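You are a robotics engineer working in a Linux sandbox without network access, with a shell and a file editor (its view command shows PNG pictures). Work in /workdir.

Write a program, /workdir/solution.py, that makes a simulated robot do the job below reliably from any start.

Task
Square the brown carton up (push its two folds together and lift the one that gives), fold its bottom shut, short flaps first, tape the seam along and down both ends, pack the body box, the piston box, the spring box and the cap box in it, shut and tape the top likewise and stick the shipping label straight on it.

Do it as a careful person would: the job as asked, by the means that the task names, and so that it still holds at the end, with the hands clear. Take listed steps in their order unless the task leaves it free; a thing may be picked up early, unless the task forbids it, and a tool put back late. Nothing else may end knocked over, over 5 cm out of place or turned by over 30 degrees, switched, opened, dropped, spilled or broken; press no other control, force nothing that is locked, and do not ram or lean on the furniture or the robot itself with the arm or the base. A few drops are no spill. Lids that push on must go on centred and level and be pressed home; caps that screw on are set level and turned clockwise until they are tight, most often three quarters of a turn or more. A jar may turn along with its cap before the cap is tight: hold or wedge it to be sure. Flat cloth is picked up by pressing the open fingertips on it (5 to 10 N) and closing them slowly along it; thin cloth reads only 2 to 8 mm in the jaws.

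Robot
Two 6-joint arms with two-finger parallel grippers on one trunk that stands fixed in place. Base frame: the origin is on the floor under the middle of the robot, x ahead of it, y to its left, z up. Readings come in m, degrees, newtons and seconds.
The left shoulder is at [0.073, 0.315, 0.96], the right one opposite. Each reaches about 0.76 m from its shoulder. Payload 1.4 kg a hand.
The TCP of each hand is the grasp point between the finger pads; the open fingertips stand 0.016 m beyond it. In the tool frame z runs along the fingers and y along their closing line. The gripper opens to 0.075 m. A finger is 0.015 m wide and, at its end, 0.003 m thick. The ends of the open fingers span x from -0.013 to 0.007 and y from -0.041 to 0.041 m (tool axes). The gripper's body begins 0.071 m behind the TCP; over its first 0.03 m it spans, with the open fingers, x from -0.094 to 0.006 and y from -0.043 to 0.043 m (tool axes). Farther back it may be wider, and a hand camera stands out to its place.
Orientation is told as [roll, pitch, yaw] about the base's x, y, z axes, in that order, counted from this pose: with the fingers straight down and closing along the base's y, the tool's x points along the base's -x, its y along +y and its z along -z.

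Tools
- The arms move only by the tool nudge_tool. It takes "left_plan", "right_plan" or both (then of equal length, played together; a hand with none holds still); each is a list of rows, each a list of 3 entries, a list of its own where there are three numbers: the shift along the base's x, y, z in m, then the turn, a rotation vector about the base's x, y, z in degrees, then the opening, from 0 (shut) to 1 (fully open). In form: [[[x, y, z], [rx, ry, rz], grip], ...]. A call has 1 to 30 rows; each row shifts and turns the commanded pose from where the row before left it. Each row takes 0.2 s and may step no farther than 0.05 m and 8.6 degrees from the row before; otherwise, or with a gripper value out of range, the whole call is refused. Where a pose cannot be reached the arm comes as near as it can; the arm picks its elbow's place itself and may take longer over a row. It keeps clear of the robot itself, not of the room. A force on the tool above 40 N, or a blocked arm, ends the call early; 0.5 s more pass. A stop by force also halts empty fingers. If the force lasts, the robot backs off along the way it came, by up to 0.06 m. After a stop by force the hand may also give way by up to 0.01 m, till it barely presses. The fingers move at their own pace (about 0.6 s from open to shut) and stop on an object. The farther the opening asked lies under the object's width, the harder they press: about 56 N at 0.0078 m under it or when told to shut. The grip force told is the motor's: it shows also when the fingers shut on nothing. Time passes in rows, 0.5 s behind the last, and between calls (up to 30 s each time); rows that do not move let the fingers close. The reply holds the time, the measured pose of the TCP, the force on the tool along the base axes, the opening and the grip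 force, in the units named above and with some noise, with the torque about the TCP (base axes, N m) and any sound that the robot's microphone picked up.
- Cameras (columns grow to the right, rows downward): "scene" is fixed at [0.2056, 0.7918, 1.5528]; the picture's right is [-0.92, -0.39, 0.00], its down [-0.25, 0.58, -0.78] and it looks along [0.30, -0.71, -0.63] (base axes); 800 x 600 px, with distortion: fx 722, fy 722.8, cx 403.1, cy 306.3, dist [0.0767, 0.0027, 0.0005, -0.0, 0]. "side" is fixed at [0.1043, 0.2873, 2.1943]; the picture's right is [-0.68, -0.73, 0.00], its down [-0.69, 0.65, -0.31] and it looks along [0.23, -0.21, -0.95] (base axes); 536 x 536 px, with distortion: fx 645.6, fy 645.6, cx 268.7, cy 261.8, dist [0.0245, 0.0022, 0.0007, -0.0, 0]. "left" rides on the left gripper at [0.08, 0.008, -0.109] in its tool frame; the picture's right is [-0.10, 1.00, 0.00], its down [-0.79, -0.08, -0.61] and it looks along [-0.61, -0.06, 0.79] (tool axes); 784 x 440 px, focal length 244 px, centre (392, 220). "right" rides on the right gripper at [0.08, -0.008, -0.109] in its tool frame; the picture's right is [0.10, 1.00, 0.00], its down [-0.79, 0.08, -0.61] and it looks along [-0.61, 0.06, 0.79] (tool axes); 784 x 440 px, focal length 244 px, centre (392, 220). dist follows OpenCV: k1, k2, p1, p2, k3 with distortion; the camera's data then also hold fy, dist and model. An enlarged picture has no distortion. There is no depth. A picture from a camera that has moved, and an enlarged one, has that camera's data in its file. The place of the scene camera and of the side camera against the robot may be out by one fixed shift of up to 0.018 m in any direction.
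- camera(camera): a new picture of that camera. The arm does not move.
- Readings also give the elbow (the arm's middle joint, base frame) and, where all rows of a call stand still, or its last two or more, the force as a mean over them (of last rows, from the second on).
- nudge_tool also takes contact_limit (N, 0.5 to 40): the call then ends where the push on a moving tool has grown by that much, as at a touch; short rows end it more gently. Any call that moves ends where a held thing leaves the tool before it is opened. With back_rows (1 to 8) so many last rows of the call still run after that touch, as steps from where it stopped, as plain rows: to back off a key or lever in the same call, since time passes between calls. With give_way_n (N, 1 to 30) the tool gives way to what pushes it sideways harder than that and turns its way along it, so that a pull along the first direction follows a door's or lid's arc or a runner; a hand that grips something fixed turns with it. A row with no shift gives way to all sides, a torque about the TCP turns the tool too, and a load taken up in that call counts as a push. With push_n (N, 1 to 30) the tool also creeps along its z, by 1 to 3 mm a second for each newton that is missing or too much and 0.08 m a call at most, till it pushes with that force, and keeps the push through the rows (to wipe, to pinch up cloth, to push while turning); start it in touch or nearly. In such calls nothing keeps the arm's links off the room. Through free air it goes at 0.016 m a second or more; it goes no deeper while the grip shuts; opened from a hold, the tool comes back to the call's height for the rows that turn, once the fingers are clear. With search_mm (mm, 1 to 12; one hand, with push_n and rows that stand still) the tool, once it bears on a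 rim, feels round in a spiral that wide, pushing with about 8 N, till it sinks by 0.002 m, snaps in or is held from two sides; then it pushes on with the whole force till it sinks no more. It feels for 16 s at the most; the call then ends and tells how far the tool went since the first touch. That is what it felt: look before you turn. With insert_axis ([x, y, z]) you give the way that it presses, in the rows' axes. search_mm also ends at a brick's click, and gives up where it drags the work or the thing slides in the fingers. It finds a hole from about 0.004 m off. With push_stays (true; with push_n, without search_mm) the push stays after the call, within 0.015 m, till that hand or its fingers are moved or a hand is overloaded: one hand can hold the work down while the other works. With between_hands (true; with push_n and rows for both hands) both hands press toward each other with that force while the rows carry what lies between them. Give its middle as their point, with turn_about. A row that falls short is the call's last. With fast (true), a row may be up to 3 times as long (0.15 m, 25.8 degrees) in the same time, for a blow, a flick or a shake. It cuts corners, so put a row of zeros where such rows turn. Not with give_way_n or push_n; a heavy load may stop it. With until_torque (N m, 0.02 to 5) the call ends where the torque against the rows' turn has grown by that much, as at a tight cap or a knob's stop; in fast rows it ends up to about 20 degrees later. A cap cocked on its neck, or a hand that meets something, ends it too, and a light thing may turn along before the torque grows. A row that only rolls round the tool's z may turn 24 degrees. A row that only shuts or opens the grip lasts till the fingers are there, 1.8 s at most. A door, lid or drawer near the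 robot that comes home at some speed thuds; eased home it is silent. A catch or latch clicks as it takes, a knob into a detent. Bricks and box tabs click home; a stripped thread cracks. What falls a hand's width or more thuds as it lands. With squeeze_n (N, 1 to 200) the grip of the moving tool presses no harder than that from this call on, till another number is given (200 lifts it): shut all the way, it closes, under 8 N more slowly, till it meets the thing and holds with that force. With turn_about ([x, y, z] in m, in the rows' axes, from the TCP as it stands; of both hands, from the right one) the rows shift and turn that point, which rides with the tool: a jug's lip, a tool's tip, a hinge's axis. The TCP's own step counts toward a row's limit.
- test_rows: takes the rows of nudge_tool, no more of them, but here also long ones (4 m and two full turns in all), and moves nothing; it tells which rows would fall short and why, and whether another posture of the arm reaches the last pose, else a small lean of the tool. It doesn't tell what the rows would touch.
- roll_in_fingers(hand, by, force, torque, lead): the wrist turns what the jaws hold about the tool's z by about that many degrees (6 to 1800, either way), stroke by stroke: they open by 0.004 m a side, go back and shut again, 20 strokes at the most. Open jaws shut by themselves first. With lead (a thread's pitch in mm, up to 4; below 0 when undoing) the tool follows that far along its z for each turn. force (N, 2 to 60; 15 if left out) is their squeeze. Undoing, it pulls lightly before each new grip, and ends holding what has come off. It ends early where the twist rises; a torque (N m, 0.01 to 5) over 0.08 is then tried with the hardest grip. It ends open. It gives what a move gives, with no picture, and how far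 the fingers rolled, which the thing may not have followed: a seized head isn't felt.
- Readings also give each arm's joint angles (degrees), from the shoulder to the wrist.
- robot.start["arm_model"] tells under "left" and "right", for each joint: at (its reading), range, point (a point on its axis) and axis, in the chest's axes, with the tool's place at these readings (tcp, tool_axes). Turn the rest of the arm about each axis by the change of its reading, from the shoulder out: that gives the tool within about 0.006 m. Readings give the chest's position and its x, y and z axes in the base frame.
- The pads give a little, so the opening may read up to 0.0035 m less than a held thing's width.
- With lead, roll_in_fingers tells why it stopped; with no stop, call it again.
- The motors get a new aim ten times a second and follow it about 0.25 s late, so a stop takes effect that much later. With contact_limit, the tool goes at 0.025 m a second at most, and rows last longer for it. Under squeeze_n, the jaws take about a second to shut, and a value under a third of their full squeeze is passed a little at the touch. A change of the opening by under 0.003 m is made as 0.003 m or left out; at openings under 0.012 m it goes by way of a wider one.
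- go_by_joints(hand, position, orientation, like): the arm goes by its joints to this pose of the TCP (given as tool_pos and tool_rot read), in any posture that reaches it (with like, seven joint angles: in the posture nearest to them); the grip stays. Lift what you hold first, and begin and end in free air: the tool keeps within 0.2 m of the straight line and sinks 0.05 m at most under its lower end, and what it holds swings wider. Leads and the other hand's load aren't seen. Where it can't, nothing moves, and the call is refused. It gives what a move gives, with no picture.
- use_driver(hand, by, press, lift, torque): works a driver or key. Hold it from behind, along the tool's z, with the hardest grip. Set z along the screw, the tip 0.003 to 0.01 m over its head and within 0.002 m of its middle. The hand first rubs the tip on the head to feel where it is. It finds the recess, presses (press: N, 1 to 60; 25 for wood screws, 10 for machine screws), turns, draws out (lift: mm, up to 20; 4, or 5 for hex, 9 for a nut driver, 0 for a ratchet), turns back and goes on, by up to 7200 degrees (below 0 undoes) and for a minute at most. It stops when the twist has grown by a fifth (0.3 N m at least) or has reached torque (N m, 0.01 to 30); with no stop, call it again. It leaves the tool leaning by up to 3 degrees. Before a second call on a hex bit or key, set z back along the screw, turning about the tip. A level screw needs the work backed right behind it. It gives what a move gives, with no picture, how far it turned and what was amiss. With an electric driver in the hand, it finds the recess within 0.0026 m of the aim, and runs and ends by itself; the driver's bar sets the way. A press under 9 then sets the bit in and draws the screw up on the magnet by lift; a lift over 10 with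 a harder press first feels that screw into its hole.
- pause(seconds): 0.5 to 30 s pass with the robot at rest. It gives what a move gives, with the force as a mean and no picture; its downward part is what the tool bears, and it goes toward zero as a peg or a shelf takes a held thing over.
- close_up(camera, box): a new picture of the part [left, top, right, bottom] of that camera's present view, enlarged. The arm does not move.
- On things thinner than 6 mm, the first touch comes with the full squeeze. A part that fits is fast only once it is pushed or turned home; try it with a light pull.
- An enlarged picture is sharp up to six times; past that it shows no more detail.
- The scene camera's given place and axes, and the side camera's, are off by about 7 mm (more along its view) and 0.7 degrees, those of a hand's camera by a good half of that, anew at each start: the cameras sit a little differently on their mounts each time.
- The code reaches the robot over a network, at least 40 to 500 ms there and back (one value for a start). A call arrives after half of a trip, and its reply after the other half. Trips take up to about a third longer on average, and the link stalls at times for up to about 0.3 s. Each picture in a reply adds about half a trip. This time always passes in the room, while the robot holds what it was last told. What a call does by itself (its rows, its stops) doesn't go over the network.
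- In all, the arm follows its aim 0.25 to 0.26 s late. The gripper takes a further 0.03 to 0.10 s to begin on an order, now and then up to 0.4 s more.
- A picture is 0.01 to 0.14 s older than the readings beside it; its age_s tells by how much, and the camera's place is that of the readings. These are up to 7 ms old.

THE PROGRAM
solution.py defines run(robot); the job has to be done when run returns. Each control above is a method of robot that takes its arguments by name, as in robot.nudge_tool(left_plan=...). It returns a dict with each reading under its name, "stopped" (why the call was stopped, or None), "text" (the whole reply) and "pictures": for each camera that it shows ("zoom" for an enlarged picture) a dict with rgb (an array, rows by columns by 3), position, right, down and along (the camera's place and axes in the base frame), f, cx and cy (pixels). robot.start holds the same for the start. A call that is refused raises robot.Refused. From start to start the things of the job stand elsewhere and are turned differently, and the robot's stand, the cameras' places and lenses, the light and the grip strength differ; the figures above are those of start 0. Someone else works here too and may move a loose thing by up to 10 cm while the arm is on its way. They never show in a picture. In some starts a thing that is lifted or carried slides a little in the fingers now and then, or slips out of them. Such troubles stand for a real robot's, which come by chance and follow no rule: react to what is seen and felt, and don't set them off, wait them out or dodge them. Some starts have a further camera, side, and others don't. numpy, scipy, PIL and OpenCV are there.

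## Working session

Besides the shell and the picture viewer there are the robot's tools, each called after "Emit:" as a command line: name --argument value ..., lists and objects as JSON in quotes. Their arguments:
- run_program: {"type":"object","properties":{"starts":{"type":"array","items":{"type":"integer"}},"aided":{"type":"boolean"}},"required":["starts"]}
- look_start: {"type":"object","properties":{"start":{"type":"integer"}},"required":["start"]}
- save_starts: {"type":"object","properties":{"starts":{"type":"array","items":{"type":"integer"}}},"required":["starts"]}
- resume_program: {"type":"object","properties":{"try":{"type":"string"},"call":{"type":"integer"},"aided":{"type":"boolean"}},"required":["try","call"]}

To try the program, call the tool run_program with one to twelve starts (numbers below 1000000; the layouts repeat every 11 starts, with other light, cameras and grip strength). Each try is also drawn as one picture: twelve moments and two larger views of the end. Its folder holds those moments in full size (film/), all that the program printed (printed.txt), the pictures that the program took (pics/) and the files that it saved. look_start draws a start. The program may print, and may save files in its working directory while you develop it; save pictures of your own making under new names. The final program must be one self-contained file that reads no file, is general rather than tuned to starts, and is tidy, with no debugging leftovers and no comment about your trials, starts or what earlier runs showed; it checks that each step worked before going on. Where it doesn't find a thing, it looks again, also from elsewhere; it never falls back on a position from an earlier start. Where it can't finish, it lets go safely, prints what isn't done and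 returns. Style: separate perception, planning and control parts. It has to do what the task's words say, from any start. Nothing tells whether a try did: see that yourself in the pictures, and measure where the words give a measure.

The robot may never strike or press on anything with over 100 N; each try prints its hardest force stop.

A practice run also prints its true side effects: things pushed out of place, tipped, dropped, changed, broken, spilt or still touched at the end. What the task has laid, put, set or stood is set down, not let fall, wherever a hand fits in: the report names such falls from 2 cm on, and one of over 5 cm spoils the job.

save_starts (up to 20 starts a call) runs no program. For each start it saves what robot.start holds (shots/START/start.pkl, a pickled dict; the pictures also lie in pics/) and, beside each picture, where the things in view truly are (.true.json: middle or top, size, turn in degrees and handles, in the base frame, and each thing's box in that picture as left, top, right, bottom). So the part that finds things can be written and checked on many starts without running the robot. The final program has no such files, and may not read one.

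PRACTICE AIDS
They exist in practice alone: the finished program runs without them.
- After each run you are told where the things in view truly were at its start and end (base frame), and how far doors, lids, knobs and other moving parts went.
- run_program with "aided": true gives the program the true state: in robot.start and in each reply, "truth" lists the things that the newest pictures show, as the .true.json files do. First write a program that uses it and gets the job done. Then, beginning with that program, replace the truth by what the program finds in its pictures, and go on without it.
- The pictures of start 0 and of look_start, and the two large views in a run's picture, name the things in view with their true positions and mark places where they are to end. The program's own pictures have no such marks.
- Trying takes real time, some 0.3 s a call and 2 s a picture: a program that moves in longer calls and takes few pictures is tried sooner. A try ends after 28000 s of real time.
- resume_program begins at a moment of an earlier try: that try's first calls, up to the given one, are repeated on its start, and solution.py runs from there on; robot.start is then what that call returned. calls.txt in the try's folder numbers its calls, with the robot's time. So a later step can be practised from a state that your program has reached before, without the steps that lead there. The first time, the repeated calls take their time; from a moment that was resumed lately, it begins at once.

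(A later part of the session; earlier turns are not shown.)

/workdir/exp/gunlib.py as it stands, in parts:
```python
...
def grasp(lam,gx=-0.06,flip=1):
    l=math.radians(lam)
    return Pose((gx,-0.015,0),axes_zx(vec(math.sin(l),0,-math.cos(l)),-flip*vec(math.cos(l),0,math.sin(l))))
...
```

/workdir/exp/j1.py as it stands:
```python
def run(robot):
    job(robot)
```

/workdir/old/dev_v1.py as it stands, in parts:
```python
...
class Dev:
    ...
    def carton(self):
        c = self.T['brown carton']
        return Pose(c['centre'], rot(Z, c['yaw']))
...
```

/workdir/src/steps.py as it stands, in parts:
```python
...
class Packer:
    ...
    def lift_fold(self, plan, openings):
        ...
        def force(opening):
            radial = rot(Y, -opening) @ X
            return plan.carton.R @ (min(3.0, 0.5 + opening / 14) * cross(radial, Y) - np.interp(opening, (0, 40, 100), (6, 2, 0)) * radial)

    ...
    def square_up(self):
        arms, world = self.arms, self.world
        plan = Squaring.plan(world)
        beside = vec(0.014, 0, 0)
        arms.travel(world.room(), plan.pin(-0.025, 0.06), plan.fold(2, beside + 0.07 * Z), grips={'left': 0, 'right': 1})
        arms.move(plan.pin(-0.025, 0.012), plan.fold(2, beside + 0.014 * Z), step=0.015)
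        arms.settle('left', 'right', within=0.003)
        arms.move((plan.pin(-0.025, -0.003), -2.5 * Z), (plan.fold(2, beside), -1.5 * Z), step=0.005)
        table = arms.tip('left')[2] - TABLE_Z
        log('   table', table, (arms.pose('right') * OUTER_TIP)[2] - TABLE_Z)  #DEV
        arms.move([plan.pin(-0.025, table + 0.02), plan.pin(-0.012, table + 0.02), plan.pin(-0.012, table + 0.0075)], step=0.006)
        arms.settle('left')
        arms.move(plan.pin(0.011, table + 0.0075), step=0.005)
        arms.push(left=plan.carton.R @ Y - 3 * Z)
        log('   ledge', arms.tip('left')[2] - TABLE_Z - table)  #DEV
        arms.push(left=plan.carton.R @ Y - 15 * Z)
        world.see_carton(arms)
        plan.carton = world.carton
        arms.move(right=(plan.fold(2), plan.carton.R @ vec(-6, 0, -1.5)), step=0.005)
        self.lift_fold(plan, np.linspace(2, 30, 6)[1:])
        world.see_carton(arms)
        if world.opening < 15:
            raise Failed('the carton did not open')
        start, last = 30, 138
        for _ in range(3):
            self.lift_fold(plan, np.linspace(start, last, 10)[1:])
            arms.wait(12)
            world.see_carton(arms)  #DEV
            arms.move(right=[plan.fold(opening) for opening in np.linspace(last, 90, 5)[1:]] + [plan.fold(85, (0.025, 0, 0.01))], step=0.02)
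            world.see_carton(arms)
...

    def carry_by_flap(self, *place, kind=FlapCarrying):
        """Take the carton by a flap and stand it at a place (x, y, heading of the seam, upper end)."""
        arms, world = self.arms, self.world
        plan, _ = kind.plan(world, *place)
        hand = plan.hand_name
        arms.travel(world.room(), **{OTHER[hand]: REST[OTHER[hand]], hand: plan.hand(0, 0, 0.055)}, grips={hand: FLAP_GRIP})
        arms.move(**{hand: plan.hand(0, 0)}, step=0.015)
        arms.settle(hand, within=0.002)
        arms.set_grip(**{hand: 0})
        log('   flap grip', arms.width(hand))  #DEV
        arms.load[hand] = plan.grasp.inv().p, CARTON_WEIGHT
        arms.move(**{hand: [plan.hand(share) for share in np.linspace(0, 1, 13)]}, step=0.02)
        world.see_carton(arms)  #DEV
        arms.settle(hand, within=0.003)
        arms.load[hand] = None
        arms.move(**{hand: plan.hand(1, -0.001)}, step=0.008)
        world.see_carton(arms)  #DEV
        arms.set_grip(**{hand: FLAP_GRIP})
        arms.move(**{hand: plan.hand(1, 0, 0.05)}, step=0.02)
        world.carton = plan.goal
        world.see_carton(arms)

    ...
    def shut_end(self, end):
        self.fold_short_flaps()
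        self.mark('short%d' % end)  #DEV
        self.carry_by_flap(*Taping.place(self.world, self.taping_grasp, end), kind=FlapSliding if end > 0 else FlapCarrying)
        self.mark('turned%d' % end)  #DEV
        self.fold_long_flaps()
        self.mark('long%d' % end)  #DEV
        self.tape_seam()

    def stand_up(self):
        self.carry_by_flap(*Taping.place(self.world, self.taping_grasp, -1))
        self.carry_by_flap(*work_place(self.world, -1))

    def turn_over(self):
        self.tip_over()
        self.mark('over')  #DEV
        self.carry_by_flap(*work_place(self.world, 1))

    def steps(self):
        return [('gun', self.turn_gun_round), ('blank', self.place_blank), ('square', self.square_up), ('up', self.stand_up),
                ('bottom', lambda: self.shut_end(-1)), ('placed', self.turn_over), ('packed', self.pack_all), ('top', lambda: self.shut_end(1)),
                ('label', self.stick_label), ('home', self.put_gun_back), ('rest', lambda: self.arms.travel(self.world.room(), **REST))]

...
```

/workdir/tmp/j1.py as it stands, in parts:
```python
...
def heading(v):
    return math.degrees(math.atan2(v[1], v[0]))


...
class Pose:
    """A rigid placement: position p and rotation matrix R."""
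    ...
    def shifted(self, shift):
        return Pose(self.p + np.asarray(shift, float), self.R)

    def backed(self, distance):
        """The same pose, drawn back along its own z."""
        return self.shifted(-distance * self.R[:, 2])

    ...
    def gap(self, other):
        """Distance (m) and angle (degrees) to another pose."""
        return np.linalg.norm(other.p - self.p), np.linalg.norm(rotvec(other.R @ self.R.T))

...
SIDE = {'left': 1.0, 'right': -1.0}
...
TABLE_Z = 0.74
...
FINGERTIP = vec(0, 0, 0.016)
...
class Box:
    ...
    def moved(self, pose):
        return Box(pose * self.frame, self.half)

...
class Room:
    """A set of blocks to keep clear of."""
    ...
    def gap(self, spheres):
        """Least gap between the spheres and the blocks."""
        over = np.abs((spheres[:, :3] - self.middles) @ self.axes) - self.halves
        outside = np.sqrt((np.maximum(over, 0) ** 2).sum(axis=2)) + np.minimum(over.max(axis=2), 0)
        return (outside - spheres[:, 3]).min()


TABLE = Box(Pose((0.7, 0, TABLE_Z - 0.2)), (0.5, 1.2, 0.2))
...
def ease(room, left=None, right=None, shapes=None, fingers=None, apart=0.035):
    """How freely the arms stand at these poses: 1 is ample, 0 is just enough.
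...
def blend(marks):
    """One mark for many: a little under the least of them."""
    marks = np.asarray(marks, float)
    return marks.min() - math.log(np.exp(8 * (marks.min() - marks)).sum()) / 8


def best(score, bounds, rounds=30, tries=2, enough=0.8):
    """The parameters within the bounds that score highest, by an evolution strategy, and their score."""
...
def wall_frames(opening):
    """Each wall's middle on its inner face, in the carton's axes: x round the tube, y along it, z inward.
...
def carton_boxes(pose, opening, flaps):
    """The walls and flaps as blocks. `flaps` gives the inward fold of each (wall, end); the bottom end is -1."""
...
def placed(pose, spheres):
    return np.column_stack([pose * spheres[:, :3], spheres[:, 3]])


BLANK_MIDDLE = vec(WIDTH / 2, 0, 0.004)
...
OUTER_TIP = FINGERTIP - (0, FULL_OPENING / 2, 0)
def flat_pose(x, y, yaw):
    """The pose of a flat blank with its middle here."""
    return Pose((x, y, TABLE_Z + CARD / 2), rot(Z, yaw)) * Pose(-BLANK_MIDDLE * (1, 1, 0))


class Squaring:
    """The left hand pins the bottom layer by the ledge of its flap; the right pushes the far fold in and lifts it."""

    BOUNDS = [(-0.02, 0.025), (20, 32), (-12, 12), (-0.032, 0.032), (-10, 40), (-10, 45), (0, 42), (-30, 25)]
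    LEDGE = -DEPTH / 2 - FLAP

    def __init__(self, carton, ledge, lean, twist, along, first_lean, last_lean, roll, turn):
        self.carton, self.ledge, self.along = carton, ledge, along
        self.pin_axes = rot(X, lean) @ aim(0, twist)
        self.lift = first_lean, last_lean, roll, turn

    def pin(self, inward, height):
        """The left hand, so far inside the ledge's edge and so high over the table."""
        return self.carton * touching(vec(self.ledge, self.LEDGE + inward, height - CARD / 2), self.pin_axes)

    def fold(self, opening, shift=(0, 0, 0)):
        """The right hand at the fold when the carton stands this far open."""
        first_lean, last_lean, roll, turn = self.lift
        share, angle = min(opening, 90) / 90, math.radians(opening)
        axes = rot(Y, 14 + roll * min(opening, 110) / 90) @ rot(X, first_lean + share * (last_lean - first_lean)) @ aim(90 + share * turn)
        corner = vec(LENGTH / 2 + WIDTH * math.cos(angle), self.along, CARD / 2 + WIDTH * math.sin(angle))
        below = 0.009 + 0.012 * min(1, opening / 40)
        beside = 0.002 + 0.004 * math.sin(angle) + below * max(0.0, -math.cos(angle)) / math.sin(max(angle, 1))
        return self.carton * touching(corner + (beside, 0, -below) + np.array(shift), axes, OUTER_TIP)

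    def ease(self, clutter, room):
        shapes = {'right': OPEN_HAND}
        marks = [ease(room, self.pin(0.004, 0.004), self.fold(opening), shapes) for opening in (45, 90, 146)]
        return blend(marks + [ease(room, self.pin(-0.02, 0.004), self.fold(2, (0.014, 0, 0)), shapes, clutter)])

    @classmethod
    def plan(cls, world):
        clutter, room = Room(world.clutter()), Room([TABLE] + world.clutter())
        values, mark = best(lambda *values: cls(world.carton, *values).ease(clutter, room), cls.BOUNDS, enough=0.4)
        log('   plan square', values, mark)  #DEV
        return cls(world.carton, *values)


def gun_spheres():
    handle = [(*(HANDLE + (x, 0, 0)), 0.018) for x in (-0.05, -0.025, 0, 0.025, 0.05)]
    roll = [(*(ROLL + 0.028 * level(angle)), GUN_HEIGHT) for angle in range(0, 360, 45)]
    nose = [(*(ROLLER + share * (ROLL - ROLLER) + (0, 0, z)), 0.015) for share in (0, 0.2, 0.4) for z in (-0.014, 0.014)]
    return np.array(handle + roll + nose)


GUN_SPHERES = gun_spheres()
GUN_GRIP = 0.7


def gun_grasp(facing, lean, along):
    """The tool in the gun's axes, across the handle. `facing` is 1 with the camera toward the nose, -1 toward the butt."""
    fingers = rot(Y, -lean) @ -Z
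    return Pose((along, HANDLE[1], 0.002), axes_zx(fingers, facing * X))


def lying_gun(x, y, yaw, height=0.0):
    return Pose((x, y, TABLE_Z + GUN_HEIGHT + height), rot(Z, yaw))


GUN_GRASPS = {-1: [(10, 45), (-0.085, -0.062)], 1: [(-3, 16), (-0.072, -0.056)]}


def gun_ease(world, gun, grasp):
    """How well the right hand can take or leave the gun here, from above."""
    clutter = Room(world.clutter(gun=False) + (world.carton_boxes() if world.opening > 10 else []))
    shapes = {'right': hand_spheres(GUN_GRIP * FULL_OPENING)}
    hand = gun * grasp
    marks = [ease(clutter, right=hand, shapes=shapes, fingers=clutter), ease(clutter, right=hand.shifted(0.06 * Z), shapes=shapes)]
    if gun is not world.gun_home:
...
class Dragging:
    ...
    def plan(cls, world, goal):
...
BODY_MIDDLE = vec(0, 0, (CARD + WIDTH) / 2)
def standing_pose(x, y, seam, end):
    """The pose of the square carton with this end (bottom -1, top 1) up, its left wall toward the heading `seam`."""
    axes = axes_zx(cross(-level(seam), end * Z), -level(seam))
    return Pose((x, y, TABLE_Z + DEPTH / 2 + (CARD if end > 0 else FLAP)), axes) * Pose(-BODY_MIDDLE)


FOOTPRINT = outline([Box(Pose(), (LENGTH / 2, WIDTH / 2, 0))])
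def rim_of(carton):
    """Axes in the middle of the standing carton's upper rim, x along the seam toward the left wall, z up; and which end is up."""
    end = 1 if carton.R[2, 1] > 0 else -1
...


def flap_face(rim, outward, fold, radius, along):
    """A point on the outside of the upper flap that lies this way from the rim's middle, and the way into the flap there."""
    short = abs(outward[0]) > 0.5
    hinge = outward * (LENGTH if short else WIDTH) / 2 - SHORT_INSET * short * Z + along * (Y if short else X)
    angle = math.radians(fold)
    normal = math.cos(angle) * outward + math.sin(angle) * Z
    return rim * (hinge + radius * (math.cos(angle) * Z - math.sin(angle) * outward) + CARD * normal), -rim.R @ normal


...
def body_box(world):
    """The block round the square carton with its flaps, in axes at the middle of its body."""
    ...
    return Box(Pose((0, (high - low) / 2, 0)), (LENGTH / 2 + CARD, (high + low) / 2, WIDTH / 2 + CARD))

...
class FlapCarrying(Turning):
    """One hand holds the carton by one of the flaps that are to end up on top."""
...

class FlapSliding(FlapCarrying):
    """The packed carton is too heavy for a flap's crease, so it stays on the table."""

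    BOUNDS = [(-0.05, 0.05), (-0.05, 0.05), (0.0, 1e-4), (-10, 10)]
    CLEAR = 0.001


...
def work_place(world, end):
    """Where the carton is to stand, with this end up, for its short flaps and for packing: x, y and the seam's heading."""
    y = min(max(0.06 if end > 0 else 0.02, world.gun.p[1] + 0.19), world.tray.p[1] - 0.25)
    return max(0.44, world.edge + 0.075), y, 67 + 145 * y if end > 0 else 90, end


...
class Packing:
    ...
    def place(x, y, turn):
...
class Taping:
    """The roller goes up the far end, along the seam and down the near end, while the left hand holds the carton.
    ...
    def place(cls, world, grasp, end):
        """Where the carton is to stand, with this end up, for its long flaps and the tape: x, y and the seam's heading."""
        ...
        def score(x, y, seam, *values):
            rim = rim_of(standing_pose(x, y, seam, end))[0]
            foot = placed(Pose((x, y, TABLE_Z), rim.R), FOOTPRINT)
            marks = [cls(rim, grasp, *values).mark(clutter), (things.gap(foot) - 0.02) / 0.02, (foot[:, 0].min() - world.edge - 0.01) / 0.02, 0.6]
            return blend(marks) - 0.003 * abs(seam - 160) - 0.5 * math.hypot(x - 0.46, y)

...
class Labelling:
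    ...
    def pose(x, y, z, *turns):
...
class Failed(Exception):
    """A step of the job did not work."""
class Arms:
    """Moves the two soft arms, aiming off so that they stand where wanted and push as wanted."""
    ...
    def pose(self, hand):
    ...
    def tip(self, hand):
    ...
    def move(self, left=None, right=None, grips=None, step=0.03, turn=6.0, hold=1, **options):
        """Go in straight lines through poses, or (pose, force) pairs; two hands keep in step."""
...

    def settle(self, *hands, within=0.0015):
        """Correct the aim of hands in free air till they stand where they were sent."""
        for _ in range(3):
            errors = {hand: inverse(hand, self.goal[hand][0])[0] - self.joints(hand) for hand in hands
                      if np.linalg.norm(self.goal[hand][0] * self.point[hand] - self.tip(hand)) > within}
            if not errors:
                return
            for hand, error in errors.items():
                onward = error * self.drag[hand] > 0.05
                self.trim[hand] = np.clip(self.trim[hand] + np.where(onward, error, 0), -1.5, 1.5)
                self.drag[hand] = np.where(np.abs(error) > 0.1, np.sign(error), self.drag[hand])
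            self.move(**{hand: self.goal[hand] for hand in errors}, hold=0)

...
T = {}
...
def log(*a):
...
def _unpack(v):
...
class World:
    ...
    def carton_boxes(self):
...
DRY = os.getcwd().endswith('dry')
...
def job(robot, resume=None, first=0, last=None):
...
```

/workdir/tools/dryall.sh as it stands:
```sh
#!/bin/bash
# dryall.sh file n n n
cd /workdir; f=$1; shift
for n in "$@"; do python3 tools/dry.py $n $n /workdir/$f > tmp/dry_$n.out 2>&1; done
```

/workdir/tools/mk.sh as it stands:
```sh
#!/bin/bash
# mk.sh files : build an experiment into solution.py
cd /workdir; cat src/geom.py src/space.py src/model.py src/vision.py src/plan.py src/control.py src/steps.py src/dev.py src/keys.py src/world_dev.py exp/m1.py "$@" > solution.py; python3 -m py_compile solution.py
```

View /workdir/runs/060_start5/film.png

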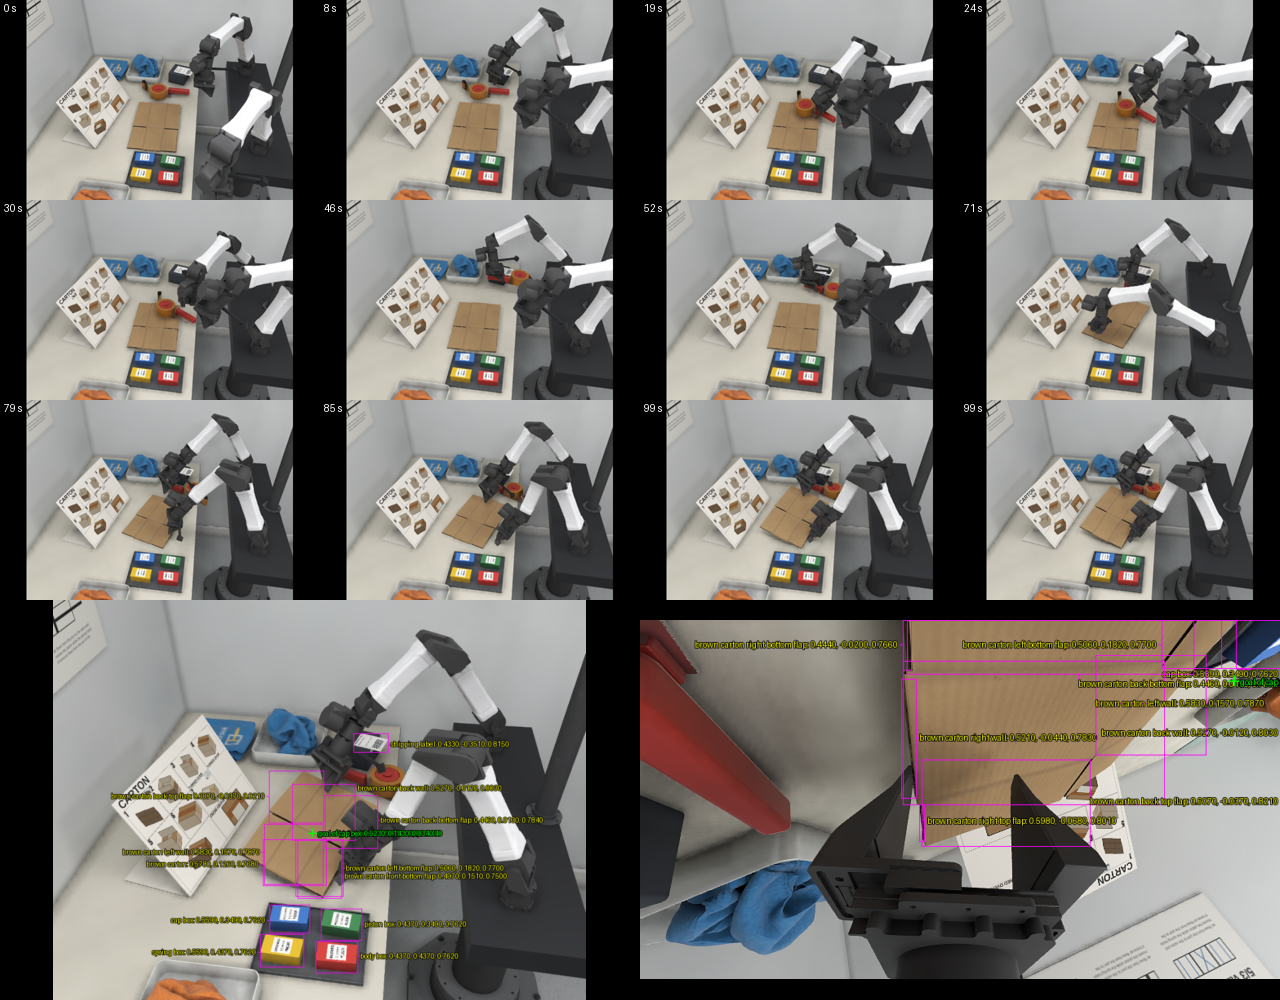

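```bash
cd /workdir
python3 - <<'E'
p=open('src/plan.py').read()
p=p.replace("(-12, 12), (-0.032, 0.032), (-10, 40)","(-12, 12), (-0.034, -0.022), (-10, 40)")
open('src/plan.py','w').write(p)
s=open('src/steps.py').read()
s=s.replace("np.interp(opening, (0, 40, 100), (6, 2, 0))","np.interp(opening, (0, 25, 50, 100), (6, 4.5, 2, 0))").replace("if world.opening < 15:","if world.opening < 8:")
open('src/steps.py','w').write(s)
E
cat > tools/sum.sh <<'E'
#!/bin/bash
# sum.sh [run dir] : summary of a whole-job log
d=${1:-$(ls -d /workdir/runs/* | tail -1)}
grep -h "checkpoint\|FAILED\|STOP\|   carton\|   ! \|  goods \|   gun \|  label" $d/log.txt | cut -c1-${CUT:-170} | grep -v "plan \|heard" | awk '{ if ($1=="carton") {c=$0} else { if (c!="" && ($1=="==" || $1=="!!")) print c; c=""; print } }'
E
chmod +x tools/sum.sh; tools/mk.sh exp/j1.py; cat tmp/dry_*.out | cut -c1-120
```

```text
Traceback (most recent call last):
  File "/workdir/tools/dry.py", line 32, in <module>
    r=R(); runpy.run_path(sys.argv[3] if len(sys.argv)>3 else '/workdir/solution.py')['run'](r)
           ~~~~~~~~~~~~~~~~~~~~~~~~~~~~~~~~~~~~~~~~~~~~~~~~~~~~~~~~~~~~~~~~~~~~~~~~~~~~~~~~~^^^
  File "/workdir/tmp/j1.py", line 2283, in run
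    job(robot)
    ~~~^^^^^^^
  File "/workdir/tmp/j1.py", line 2279, in job
    t = time.process_time(); step(); cp(name); log('   cpu', time.process_time() - t)
                             ~~~~^^
  File "/workdir/tmp/j1.py", line 2069, in <lambda>
    ('bottom', lambda: self.shut_end(-1)), ('placed', self.turn_over), ('packed', self.pack_all), ('top', lambda: self.s
                       ~~~~~~~~~~~~~^^^^
  File "/workdir/tmp/j1.py", line 2056, in shut_end
    self.tape_seam()
    ~~~~~~~~~~~~~~^^
  File "/workdir/tmp/j1.py", line 1986, in tape_seam
    self.tape_near_end(plan)
    ~~~~~~~~~~~~~~~~~~^^^^^^
  File "/workdir/tmp/j1.py", line 1963, in tape_near_end
    self.watch()  #DEV
    ~~~~~~~~~~^^
  File "/workdir/tmp/j1.py", line 2080, in watch
    arms = self.arms; self.world.see_carton(arms); t = T['red tape gun']; g = arms.pose('right') * self.gun_in_hand  #DE
                                                       ~^^^^^^^^^^^^^^^^
KeyError: 'red tape gun'
Traceback (most recent call last):
  File "/workdir/tools/dry.py", line 32, in <module>
    r=R(); runpy.run_path(sys.argv[3] if len(sys.argv)>3 else '/workdir/solution.py')['run'](r)
           ~~~~~~~~~~~~~~~~~~~~~~~~~~~~~~~~~~~~~~~~~~~~~~~~~~~~~~~~~~~~~~~~~~~~~~~~~~~~~~~~~^^^
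  File "/workdir/tmp/j1.py", line 2283, in run
    job(robot)
    ~~~^^^^^^^
  File "/workdir/tmp/j1.py", line 2279, in job
    t = time.process_time(); step(); cp(name); log('   cpu', time.process_time() - t)
                             ~~~~^^
  File "/workdir/tmp/j1.py", line 2069, in <lambda>
    ('bottom', lambda: self.shut_end(-1)), ('placed', self.turn_over), ('packed', self.pack_all), ('top', lambda: self.s
                       ~~~~~~~~~~~~~^^^^
  File "/workdir/tmp/j1.py", line 2056, in shut_end
    self.tape_seam()
    ~~~~~~~~~~~~~~^^
  File "/workdir/tmp/j1.py", line 1986, in tape_seam
    self.tape_near_end(plan)
    ~~~~~~~~~~~~~~~~~~^^^^^^
  File "/workdir/tmp/j1.py", line 1963, in tape_near_end
    self.watch()  #DEV
    ~~~~~~~~~~^^
  File "/workdir/tmp/j1.py", line 2080, in watch
    arms = self.arms; self.world.see_carton(arms); t = T['red tape gun']; g = arms.pose('right') * self.gun_in_hand  #DE
                                                       ~^^^^^^^^^^^^^^^^
KeyError: 'red tape gun'
```

Emit:
run_program --starts '[5]' --aided true

```text
start 5: the program ran to its end; ended at 112 s after 52 calls; force stops 1, the hardest at 40 N; side effects: carton left bottom is still touched; picture: runs/061_start5/film.png
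truly, at the start (base frame, m): brown carton middle [0.545, 0.173, 0.742], turned -88.0 degrees; body box middle [0.437, 0.437, 0.762], turned -88.0 degrees; brown carton inside top [0.503, 0.172, 0.818], turned -88.0 degrees; piston box middle [0.437, 0.349, 0.762], turned -93.0 degrees; spring box middle [0.559, 0.437, 0.762], turned -91.0 degrees; cap box middle [0.559, 0.349, 0.762], turned -87.0 degrees; shipping label middle [0.433, -0.351, 0.815], turned -106.0 degrees; brown carton back bottom flap middle [0.464, 0.021, 0.751], turned to 0.0 degrees (shut 90.0, open 0.0); brown carton right bottom flap middle [0.468, -0.009, 0.744], turned to -0.0 degrees (shut 90.0, open 0.0); brown carton front bottom flap middle [0.459, 0.171, 0.742], turned to 0.0 degrees (shut 90.0, open 0.0); brown carton left bottom flap middle [0.462, 0.201, 0.748], turned to 0.0 degrees (shut 90.0, open 0.0); brown carton back wall middle [0.55, 0.023, 0.751], turned to 178.0 degrees (shut 90.0, open 0.0); brown carton left wall middle [0.544, 0.203, 0.748], turned to 2.0 degrees (shut 90.0, open 0.0); red tape gun middle [0.538, -0.175, 0.769], turned -2.0 degrees; grey goods tray middle [0.498, 0.393, 0.745], turned -90.0 degrees; brown carton back top flap middle [0.636, 0.026, 0.751], turned to 0.0 degrees (shut 90.0, open 0.0)
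truly, at the end (base frame, m): brown carton middle [0.57, 0.124, 0.742], turned -104.0 degrees; body box middle [0.437, 0.437, 0.762], turned -88.0 degrees; brown carton inside top [0.529, 0.135, 0.818], turned -104.0 degrees; piston box middle [0.437, 0.349, 0.762], turned -93.0 degrees; spring box middle [0.559, 0.437, 0.762], turned -91.0 degrees; cap box middle [0.559, 0.349, 0.762], turned -87.0 degrees; shipping label middle [0.433, -0.351, 0.815], turned -106.0 degrees; brown carton left bottom flap middle [0.498, 0.174, 0.748], turned to 0.6 degrees (shut 90.0, open 0.0); brown carton front bottom flap middle [0.487, 0.146, 0.742], turned to -0.1 degrees (shut 90.0, open 0.0); brown carton back wall middle [0.533, -0.021, 0.751], turned to 178.0 degrees (shut 90.0, open 0.0); brown carton right bottom flap middle [0.445, -0.029, 0.744], turned to 0.0 degrees (shut 90.0, open 0.0); brown carton back bottom flap middle [0.449, 0.001, 0.751], turned to 0.4 degrees (shut 90.0, open 0.0); brown carton left wall middle [0.578, 0.153, 0.748], turned to 2.0 degrees (shut 90.0, open 0.0); brown carton back top flap middle [0.616, -0.043, 0.751], turned to 0.1 degrees (shut 90.0, open 0.0); brown carton left top flap middle [0.658, 0.133, 0.748], turned to 0.1 degrees (shut 90.0, open 0.0); red tape gun middle [0.397, -0.216, 0.769], turned 159.0 degrees
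truly, parts that move: brown carton back bottom flap turns from 90 (shut) to 0 (open) degrees: 0 at the start, 0 to 0.4 on the way, 0.4 at the end; brown carton right bottom flap turns from 90 (shut) to 0 (open) degrees: -0 at the start, -0 to -0 on the way, 0 at the end; brown carton front bottom flap turns from 90 (shut) to 0 (open) degrees: 0 at the start, -0.1 to 0.1 on the way, -0.1 at the end; brown carton left bottom flap turns from 90 (shut) to 0 (open) degrees: 0 at the start, 0 to 0.6 on the way, 0.6 at the end; brown carton back wall turns from 90 (shut) to 0 (open) degrees: 178 at the start, 178 to 178 on the way, 178 at the end; brown carton left wall turns from 90 (shut) to 0 (open) degrees: 2 at the start, 2 to 2 on the way, 2 at the end; brown carton back top flap turns from 90 (shut) to 0 (open) degrees: 0 at the start, 0 to 0.1 on the way, 0.1 at the end; brown carton front top flap turns from 90 (shut) to 0 (open) degrees: 0 at the start, 0 to 0 on the way, 0 at the end
```

```bash
cd /workdir; tools/sum.sh | tail -n +3
```

```text
== checkpoint gun call 26
   carton [0.564 0.124 0.742] x [-0.25 -0.97  0.  ] y [ 0.97 -0.25  0.  ] open 2  n 10 fit 0.0007
== checkpoint blank call 38
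   !! STOP 42 stopped in row 3 (left hand): the force on the tool passed its limit at 40 N (the readings are from after the  ['stopped in row 3 (left hand): the force on 
   carton [0.57  0.124 0.742] x [-0.25 -0.97  0.  ] y [ 0.97 -0.25 -0.  ] open 2  n 9 fit 0.0007
!! FAILED the carton did not open
```

```bash
cd /workdir && sed -n '/checkpoint gun/,$p' runs/061_start5/log.txt | cut -c1-260; ls tmp/dry_*.out; for n in 0 1 2 3; do echo == $n; grep -h "plan \|FAILED" tmp/${n}dry/log.txt | awk '{print $2,$3,$NF}' | tr '\n' ';' | cut -c1-700; echo; done
```

```text
== checkpoint gun call 26
   cpu 3.908
   carton [0.545 0.173 0.742] x [ 0.03 -1.   -0.  ] y [ 1.    0.03 -0.  ] open 2  n 5 fit 0.0006
   plan blank [   0.545    0.049 -105.274   -0.015   31.998   11.617   -0.03   -10.      -8.158   42.     -30.   ] 1.057
   blank off 0.049 16.966
   plan drag [176.4    0.    -0.    10.74   1.55 -74.35  10.33   0.03  87.61] 1.508
28 drag_bla t63 L 549 252 817 e -2 1 0/-0 0 0 F -1 1 0 w0 | R 547 -51 816 e 1 2 -1/0 0 0 F -2 -1 0 w0
29 drag_bla t65 L 546 252 765 e -4 1 -2/1 1 0 F -2 0 7 w0 | R 544 -53 764 e -2 -1 -2/-1 1 -0 F 1 -0 8 w0
30 drag_bla t68 L 600 193 766 e 8 -1 -0/-0 -2 1 F -2 2 5 w0 | R 491 -91 764 e -9 3 -2/-0 1 1 F 1 3 5 w0
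31 drag_bla t69 L 599 193 816 e -1 0 -0/0 0 0 F 3 0 0 w0 | R 490 -88 814 e -1 3 -0/0 0 1 F 1 -0 -1 w0
   carton [0.573 0.123 0.742] x [-0.34 -0.94  0.  ] y [ 0.94 -0.34  0.  ] open 2  n 10 fit 0.0009
   blank off 0.004 4.332
   plan drag [-174.88   -0.      0.      7.27   -1.81   92.69    0.8    -0.03  -80.51] 1.557
34 drag_bla t81 L 585 195 816 e -4 -0 -1/0 1 0 F 0 0 1 w0 | R 506 -92 816 e 0 -1 -0/-0 -0 0 F -2 -1 1 w0
35 drag_bla t82 L 584 195 765 e -5 -0 -1/0 1 0 F 0 0 6 w0 | R 503 -93 765 e -3 -2 -1/-0 1 0 F 1 -1 8 w0
36 drag_bla t85 L 568 195 765 e -7 1 -1/0 2 0 F 1 1 6 w0 | R 516 -100 765 e 2 -3 -1/-1 -0 0 F -4 0 4 w0
37 drag_bla t86 L 567 197 810 e -1 1 -4/0 1 0 F -1 0 -0 w0 | R 517 -100 815 e 1 -0 -0/-0 -0 0 F 0 0 -1 w0
   carton [0.564 0.124 0.742] x [-0.25 -0.97  0.  ] y [ 0.97 -0.25  0.  ] open 2  n 10 fit 0.0007
   blank off 0.003 0.817
== checkpoint blank call 38
   cpu 9.674
   plan square [ -0.02   32.     11.013  -0.022  16.994 -10.     42.     21.281] 1.335
39 square_u t95 L 417 185 813 e -1 -1 -0/0 0 0 F 2 -0 -1 w0 | R 478 -98 832 e -1 2 -2/-0 0 0 F 2 1 0 w75
40 square_u t96 L 414 185 761 e -3 -2 -4/0 1 0 F -0 1 1 w0 | R 479 -99 777 e -0 1 -1/0 0 -0 F -0 -0 1 w75
41 settle t97 L 416 185 763 e -1 -1 -2/-0 0 -0 F 2 -1 -0 w0
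42 square_u t98 L 418 185 759 e -0 -1 9/-0 0 -0 F 1 0 -0 w0 | R 474 -100 766 e -5 -0 2/-0 1 -0 F 0 -1 -0 w75
   !! STOP 42 stopped in row 3 (left hand): the force on the tool passed its limit at 40 N (the readings are from after the  ['stopped in row 3 (left hand): the force on the tool passed its limit at 40 N (the readings are from after the stop); the commanded po
   table 0.006 0.002
43 square_u t101 L 424 184 762 e -6 1 -5/0 1 -0 F 0 0 2 w0
44 settle t102 L 426 184 763 e -4 1 -3/0 1 -0 F 0 -1 -0 w0
45 settle t103 L 430 184 767 e -0 1 0/0 0 0 F -1 -0 -1 w0
46 square_u t104 L 451 178 765 e -1 1 -1/0 0 -0 F -1 -0 0 w0
47 push t106 L 451 178 765 e -0 -0 -1/-0 -0 -0 F -0 -1 4 w0
   ledge 0.005
48 push t108 L 447 178 761 e -4 0 -4/-0 1 -0 F -2 -1 16 w0
   carton [0.568 0.121 0.742] x [-0.27 -0.96  0.  ] y [ 0.96 -0.27 -0.  ] open 2  n 9 fit 0.0007
50 square_u t109 R 489 -82 771 e 7 6 7/2 -1 0 F -3 -6 2 w75
51 lift_fol t112 R 494 -49 850 e 11 27 19/5 -4 2 F 0 0 -1 w75
   carton [0.57  0.124 0.742] x [-0.25 -0.97  0.  ] y [ 0.97 -0.25 -0.  ] open 2  n 9 fit 0.0007
!! FAILED the carton did not open
tmp/dry_0.out
tmp/dry_1.out
tmp/dry_2.out
tmp/dry_3.out
== 0
stand [ ];turn [ 1.4;blank [ 0.965;drag [-170.29 1.523;square [-0.019 1.365;tape place 0.192;flap carry 0.3)];flap carry 0.94)];fold [66.03 0.341;tape place 0.192;flap carry 0.94)];fold [ 0.275;tape [ 0.25;

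== 1
stand [ -0.044];turn [ 2.046;blank [ 0.848;drag [-174.52 1.527;square [-0.02 1.213;tape place 0.216;flap carry -0.62)];flap carry 0.95)];fold [65.35 0.341;tape place 0.216;flap carry 0.95)];fold [ 0.274;tape [ 0.21;

== 2
stand [ -0.039];turn [ 1.827;blank [ 1.032;drag [-180. 1.566;square [-0.019 1.536;tape place 0.2;flap carry -0.63)];flap carry 0.94)];fold [67.72 0.336;tape place 0.2;flap carry 0.94)];fold [ 0.27;tape [ 0.229;tip [ 0.293;flap carry 0.31)];pack piston -0.046;pack body 0.306;pack cap 0.013;goods turn 0.992;pack spring 0.253;goods turn 0.988;fold [45.49 0.494;tape place 0.095;flap carry 0.92)];fold [ 0.271;tape [ 0.156;label (-1, -0.937;turn [ 1.266;

== 3
stand [ -0.05];turn [ 1.761;blank [ 0.874;drag [-179.79 1.565;square [ 1.359;tape place 0.216;flap carry -0.17)];flap carry 0.95)];fold [67.72 0.336;tape place 0.216;flap carry 0.95)];fold [ 0.27;tape [ 0.242;tip [ 0.358;flap carry 0.61)];pack piston -0.046;pack body 0.306;goods turn 0.994;pack cap 0.013;goods turn 0.994;pack spring 0.253;goods turn 0.989;
```

```bash
cd /workdir && pkill -f dryall; pkill -f dry.py
python3 - <<'E'
c=open('src/control.py').read()
c=c.replace('''    def settle(self, *hands''','''    def feel_down(self, *hands, reach=0.024):
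        """Lower hands in small steps till each meets something. Gives the heights at which they stand then."""
        free, going = {hand: self.force(hand)[2] for hand in hands}, list(hands)
        for _ in range(round(reach / 0.002)):
            self.move(**{hand: self.goal[hand][0].shifted(-0.002 * Z) for hand in going}, step=0.001, hold=0)
            going = [hand for hand in going if self.force(hand)[2] < max(free[hand], 0) + 4 and self.pose(hand).p[2] < self.goal[hand][0].p[2] + 0.007]
            if DRY: going = [hand for hand in going if self.tip(hand)[2] > TABLE_Z + 0.001]  #DEV
            if not going:
                return [self.tip(hand)[2] for hand in hands]
        raise Failed('a hand met nothing')

    def settle(self, *hands''')
open('src/control.py','w').write(c)
s=open('src/steps.py').read()
a=s.index("        arms.move(plan.pin(-0.025, 0.012), plan.fold(2, beside + 0.014 * Z), step=0.015)"); b=s.index("        arms.move([plan.pin(-0.025, table + 0.02)")
s=s[:a]+'''        arms.move(plan.pin(-0.025, 0.011), plan.fold(2, beside + 0.012 * Z), step=0.015)
        arms.settle('left', 'right', within=0.003)
        arms.point['right'] = OUTER_TIP
        table, plan.floor = np.subtract(arms.feel_down('left', 'right'), TABLE_Z)
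        arms.point['right'] = FINGERTIP
        log('   table', table, plan.floor)  #DEV
        arms.move(right=(plan.fold(2, beside), -Z))
'''+s[b:]
s=s.replace('''    def carry_by_flap(self, *place, kind=FlapCarrying):
        """Take the carton by a flap and stand it at a place (x, y, heading of the seam, upper end)."""
        arms, world = self.arms, self.world
        plan, _ = kind.plan(world, *place)
        hand = plan.hand_name
''','''    def bring(self, *place):
        """Stand the carton at a place (x, y, heading of the seam, upper end), if need be by way of another."""
        kind = FlapCarrying if self.world.goods else FlapSliding
        plan, mark = kind.plan(self.world, *place)
        if mark < 0.2:
            self.carry_by_flap(kind.plan(self.world, *place, slack=1.0)[0])
            plan, mark = kind.plan(self.world, *place)
        self.carry_by_flap(plan)

    def carry_by_flap(self, plan):
        arms, world, hand = self.arms, self.world, plan.hand_name
''')
s=s.replace("self.carry_by_flap(*Taping.place(self.world, self.taping_grasp, end), kind=FlapSliding if end > 0 else FlapCarrying)","self.bring(*Taping.place(self.world, self.taping_grasp, end))")
s=s.replace('''        self.carry_by_flap(*Taping.place(self.world, self.taping_grasp, -1))
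        self.carry_by_flap(*work_place(self.world, -1))''','''        self.bring(*work_place(self.world, -1))''').replace("self.carry_by_flap(*work_place(self.world, 1))","self.bring(*work_place(self.world, 1))")
s=s.replace("t = T['red tape gun']; g =","t = T.get('red tape gun', {'centre': Z}); g =")
open('src/steps.py','w').write(s)
p=open('src/plan.py').read()
p=p.replace("self.carton, self.ledge, self.along = carton, ledge, along","self.carton, self.ledge, self.along, self.floor = carton, ledge, along, 0.0")
p=p.replace("corner + (beside, 0, -below) + np.array(shift)","corner + (beside, 0, self.floor - below) + np.array(shift)")
a=p.index("    @classmethod\n    def plan(cls, world, x, y, seam, end):"); b=p.index("class FlapSliding")
p=p[:a]+'''    @classmethod
    def plan(cls, world, x, y, seam, end, slack=0.0):
        """The way to a place. With slack, any place about there will do."""
        room, clutter, box = Room([TABLE] + world.clutter()), Room(world.clutter()), body_box(world)
        passed = room if cls.CLEAR > 0.01 else clutter
        boxes = carton_boxes(Pose(), world.opening, world.flaps)
        walls = [wall for wall in wall_frames(90) if abs(world.flaps.get((wall, end), 0)) < 25]
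        card = {wall: Room([part.moved(Pose(-BODY_MIDDLE)) for name, part in boxes.items() if name != (wall, end)]) for wall in walls}

        def way(turn, hand, wall, facing, *values):
            dx, dy, dseam = values[7:] or (0, 0, 0)
            return cls(world, standing_pose(x + dx, y + dy, seam + turn + dseam, end), hand, boxes[wall, end], facing, *values[:7])

        def score(turn, hand, wall, facing, *values):
            plan = way(turn, hand, wall, facing, *values)
            stages, marks, detour = [(0, 0, 0.055), (0, 0), (1,), (1, 0, 0.05)], [1.2], 0.0
            if len(values) > 3:
                stages, (marks, detour) = stages + [(0.25,), (0.5,), (0.75,)], plan.marks(passed, box)
            if len(values) > 7:
                marks += standing_marks(world, clutter, plan.goal)
            marks += [(card[wall].gap(placed(plan.grasp.backed(off), cls.SHAPE)) - 0.005) / 0.012 for off in (0, 0.025)]
            marks += [ease(room, **{hand: plan.hand(*stage)}, shapes={hand: cls.SHAPE}, fingers=room) for stage in stages]
            return blend(marks) - detour - 0.002 * abs(plan.yaw) - 2 * abs(values[0]) - 0.002 * abs(values[1]) + 25 * (min(values[2], 0.028) - 0.028)

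        kinds = list(itertools.product(range(0, 360, 45 if slack else 180), SIDE, walls, (1, -1)))
        rough = {kind: max(score(*kind, 0, slant, 0.022) for slant in (-45, -22, 0, 22, 45)) for kind in kinds}
        bounds = cls.GRASP + cls.BOUNDS + ([(-0.03, 0.12), (-0.08, 0.08), (-30, 30)] if slack else [])
        options = []
        for kind in sorted(kinds, key=rough.get, reverse=True)[:4 if slack else 2]:
            options.append((kind, *best(lambda *values: score(*kind, *values), bounds, 24, 1)))
            if options[-1][2] > 0.5:
                break
        kind, values, mark = max(options, key=lambda option: option[2])
        log('   plan flap carry', values.round(3), [(o[0], round(float(o[2]), 2)) for o in options], mark)  #DEV
        return way(*kind, *values), mark


'''+p[b:]
p=p.replace('''def flap_face(''','''def standing_marks(world, clutter, carton):
    """How well the standing carton keeps off other things and the table's edge."""
    rim = rim_of(carton)[0]
    foot = placed(Pose((*rim.p[:2], TABLE_Z), rim.R), FOOTPRINT)
    return [(clutter.gap(foot) - 0.02) / 0.02, (foot[:, 0].min() - world.edge - 0.01) / 0.02]


def flap_face(''',1)
p=p.replace('''            rim = rim_of(standing_pose(x, y, seam, end))[0]
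            foot = placed(Pose((x, y, TABLE_Z), rim.R), FOOTPRINT)
            marks = [cls(rim, grasp, *values).mark(clutter), (things.gap(foot) - 0.02) / 0.02, (foot[:, 0].min() - world.edge - 0.01) / 0.02, 0.6]
''','''            carton = standing_pose(x, y, seam, end)
            marks = [cls(rim_of(carton)[0], grasp, *values).mark(clutter), 0.6] + standing_marks(world, things, carton)
''')
p=p.replace("return max(0.44, world.edge + 0.075), y,","return max(0.44, world.edge + (0.075 if end > 0 else 0.088)), y,")
open('src/plan.py','w').write(p)
E
tools/mk.sh exp/j1.py; cp solution.py tmp/j1.py
cat > exp/j3.py <<'E'
def run(robot):
    job(robot, None, 0, 'up')
E
tools/mk.sh exp/j3.py; cp solution.py tmp/j3.py; (tools/dryall.sh tmp/j3.py 5 1 & tools/dryall.sh tmp/j3.py 2 3; wait); cat tmp/dry_{5,1,2,3}.out | cut -c1-150; grep -h "flap carry" tmp/{5,1,2,3}dry/log.txt | cut -c1-260
```

```text
start 5 calls 102 t 156
start 1 calls 100 t 157
start 2 calls 100 t 150
start 3 calls 98 t 153
   plan flap carry [ -0.03  -29.818   0.027   0.004   0.005   0.04    5.506] [((180, 'left', 'left', -1), -1.66), ((0, 'right', 'back', -1), -0.71)] -0.71
   plan flap carry [  0.011 -34.512   0.033  -0.06   -0.012   0.049  -1.978   0.072  -0.041 -14.098] [((315, 'right', 'back', 1), 0.57)] 0.569
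   plan flap carry [-0.002 37.271  0.031  0.001 -0.002  0.016  0.796] [((0, 'right', 'front', -1), 0.98)] 0.978
   plan flap carry [  0.04  -59.777   0.034  -0.1    -0.14    0.027  40.   ] [((180, 'right', 'left', 1), -0.89), ((180, 'right', 'right', -1), -1.05)] -0.886
   plan flap carry [  0.04  -48.043   0.031  -0.1    -0.14    0.034  39.032  -0.019  -0.077 -27.967] [((225, 'right', 'left', 1), -0.56), ((180, 'right', 'left', 1), -1.84), ((270, 'right', 'right', -1), -0.77), ((225, 'left', 'right', 1), -0.66)] -0.561
   plan flap carry [ -0.    -40.428   0.028  -0.001   0.001   0.017  -0.414] [((180, 'left', 'back', 1), 1.06)] 1.061
   plan flap carry [ -0.021  52.309   0.028  -0.1     0.1     0.025 -33.621] [((180, 'left', 'right', -1), -1.24), ((180, 'right', 'left', 1), -1.38)] -1.245
   plan flap carry [  0.004  17.821   0.028   0.002   0.03    0.033 -18.172  -0.026   0.06  -10.562] [((225, 'left', 'right', 1), -0.5), ((135, 'left', 'right', -1), -0.97), ((225, 'right', 'left', 1), -1.1), ((180, 'left', 'right', -1), -1.1)] -0.499
   plan flap carry [ -0.001 -34.612   0.032   0.005  -0.001   0.022   0.381] [((180, 'left', 'back', 1), 1.02)] 1.024
   plan flap carry [ -0.029 -29.228   0.03    0.01    0.008   0.037  11.118] [((180, 'left', 'left', -1), -1.62), ((0, 'right', 'back', -1), -0.8)] -0.795
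   plan flap carry [  0.017 -48.05    0.034  -0.005  -0.005   0.039   4.265  -0.03    0.035  30.   ] [((270, 'right', 'right', -1), -0.18), ((225, 'right', 'right', -1), -0.24), ((315, 'right', 'back', 1), 0.01), ((225, 'left', 'right', 1), -0.46)] 0.012
   plan flap carry [-0.001 37.629  0.032 -0.    -0.002  0.013 -1.805] [((0, 'right', 'front', -1), 1.06)] 1.065
```

```bash
cd /workdir && grep -h "plan blank\|plan stand" tmp/{1,2,3}dry/log.txt | cut -c1-130; python3 - <<'E'
import json,glob
for n in range(20):
    T={}
    for f in glob.glob(f'/workdir/shots/{n}/pics/*.true.json'):
        for t in json.load(open(f))['things']: T[t['name']]=t
    if n==0: print(list(T))
    tr=T.get('grey goods tray',{}).get('centre')
    print(n,tr,[(k,v['centre'],v.get('yaw'),v.get('size')) for k,v in T.items() if not any(w in k for w in ('carton','box','tray','label','gun'))])
E
cat > tmp/q12.py <<'E'
exec(open('/workdir/tools/off.py').read())
import sys
_log=log
def log(*a): pass
n=int(sys.argv[1])
S=_unpack(pickle.load(open(f'/workdir/tmp/{n}dry/cp_square.pkl','rb'))); world=S['state']['packer'].world
m=world.carton*BLANK_MIDDLE; print(n,m,heading(world.carton.R[:,0]))
for dx,yaw in ((0.03,-105),(0.06,-105),(0,-120),(0.04,-120),(0,-135),(0,-70),(0,-55)):
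    world.carton=flat_pose(m[0]+dx,m[1],yaw)
    plan,mark=FlapCarrying.plan(world,*work_place(world,-1),slack=1)
    print(n,dx,yaw,round(mark,2),plan.hand_name,flush=True)
E
(python3 tmp/q12.py 1 > tmp/o1.txt & python3 tmp/q12.py 2 > tmp/o2.txt; wait); cat tmp/o1.txt tmp/o2.txt
```

```text
   plan stand [  0.358  -0.342 180.641  16.     -0.056] 0.702 0.524 [ 0.064 -0.044]
   plan blank [   0.476   -0.082 -101.394    0.011   31.544    5.962   -0.023   24.462   -5.042    5.837  -30.   ] 0.533
   plan stand [  0.302  -0.256 179.347  16.     -0.057] 0.681 0.688 [ 0.072 -0.039]
   plan blank [  0.482   0.001 -86.083   0.024  32.     -2.973  -0.023  -3.523   0.257  20.864 -29.744] 0.873
   plan stand [  0.348  -0.214 181.913  16.     -0.056] 0.731 0.447 [ 0.06 -0.05]
   plan blank [   0.51     0.055 -103.064   -0.018   31.628   11.147   -0.028   33.989   -8.49    41.17   -26.208] 0.888
['brown carton', 'body box', 'brown carton inside', 'piston box', 'spring box', 'cap box', 'shipping label', 'brown carton back bottom flap', 'brown carton right bottom flap', 'brown carton back wall', 'brown carton front bottom flap', 'brown carton left bottom flap', 'brown carton back top flap', 'brown carton left wall', 'brown carton front top flap', 'brown carton left top flap']
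0 None []
1 [0.454, 0.248, 0.745] []
2 [0.39, 0.339, 0.745] []
3 [0.448, 0.393, 0.745] [('blue t-shirt', [0.652, -0.419, 0.78], None, None)]
4 [0.453, 0.288, 0.745] []
5 [0.498, 0.393, 0.745] []
6 [0.398, 0.393, 0.745] []
7 [0.447, 0.296, 0.745] []
8 None []
9 None []
10 None []
11 [0.548, 0.343, 0.745] []
12 None []
13 [0.39, 0.339, 0.745] [('blue t-shirt', [0.602, -0.469, 0.78], None, None)]
14 [0.448, 0.393, 0.745] []
15 [0.453, 0.288, 0.745] []
16 [0.498, 0.393, 0.745] []
17 [0.398, 0.393, 0.745] [('blue t-shirt', [0.602, -0.419, 0.78], None, None), ('shirt basket', [0.6, -0.415, 0.765], -90.0, [0.27, 0.225, 0.05])]
18 [0.447, 0.296, 0.745] []
19 [0.498, 0.343, 0.745] []
1 [ 0.476 -0.082  0.746] -101.39400320001047
1 0.03 -105 -0.54 left
1 0.06 -105 -0.01 right
1 0 -120 0.49 right
1 0.04 -120 0.65 right
1 0 -135 0.51 right
1 0 -70 0.28 left
1 0 -55 -0.76 right
2 [0.482 0.001 0.746] -86.08295799316133
2 0.03 -105 -0.11 right
2 0.06 -105 0.58 right
2 0 -120 0.46 right
2 0.04 -120 0.76 right
2 0 -135 0.58 right
2 0 -70 -0.44 left
2 0 -55 0.28 left
```

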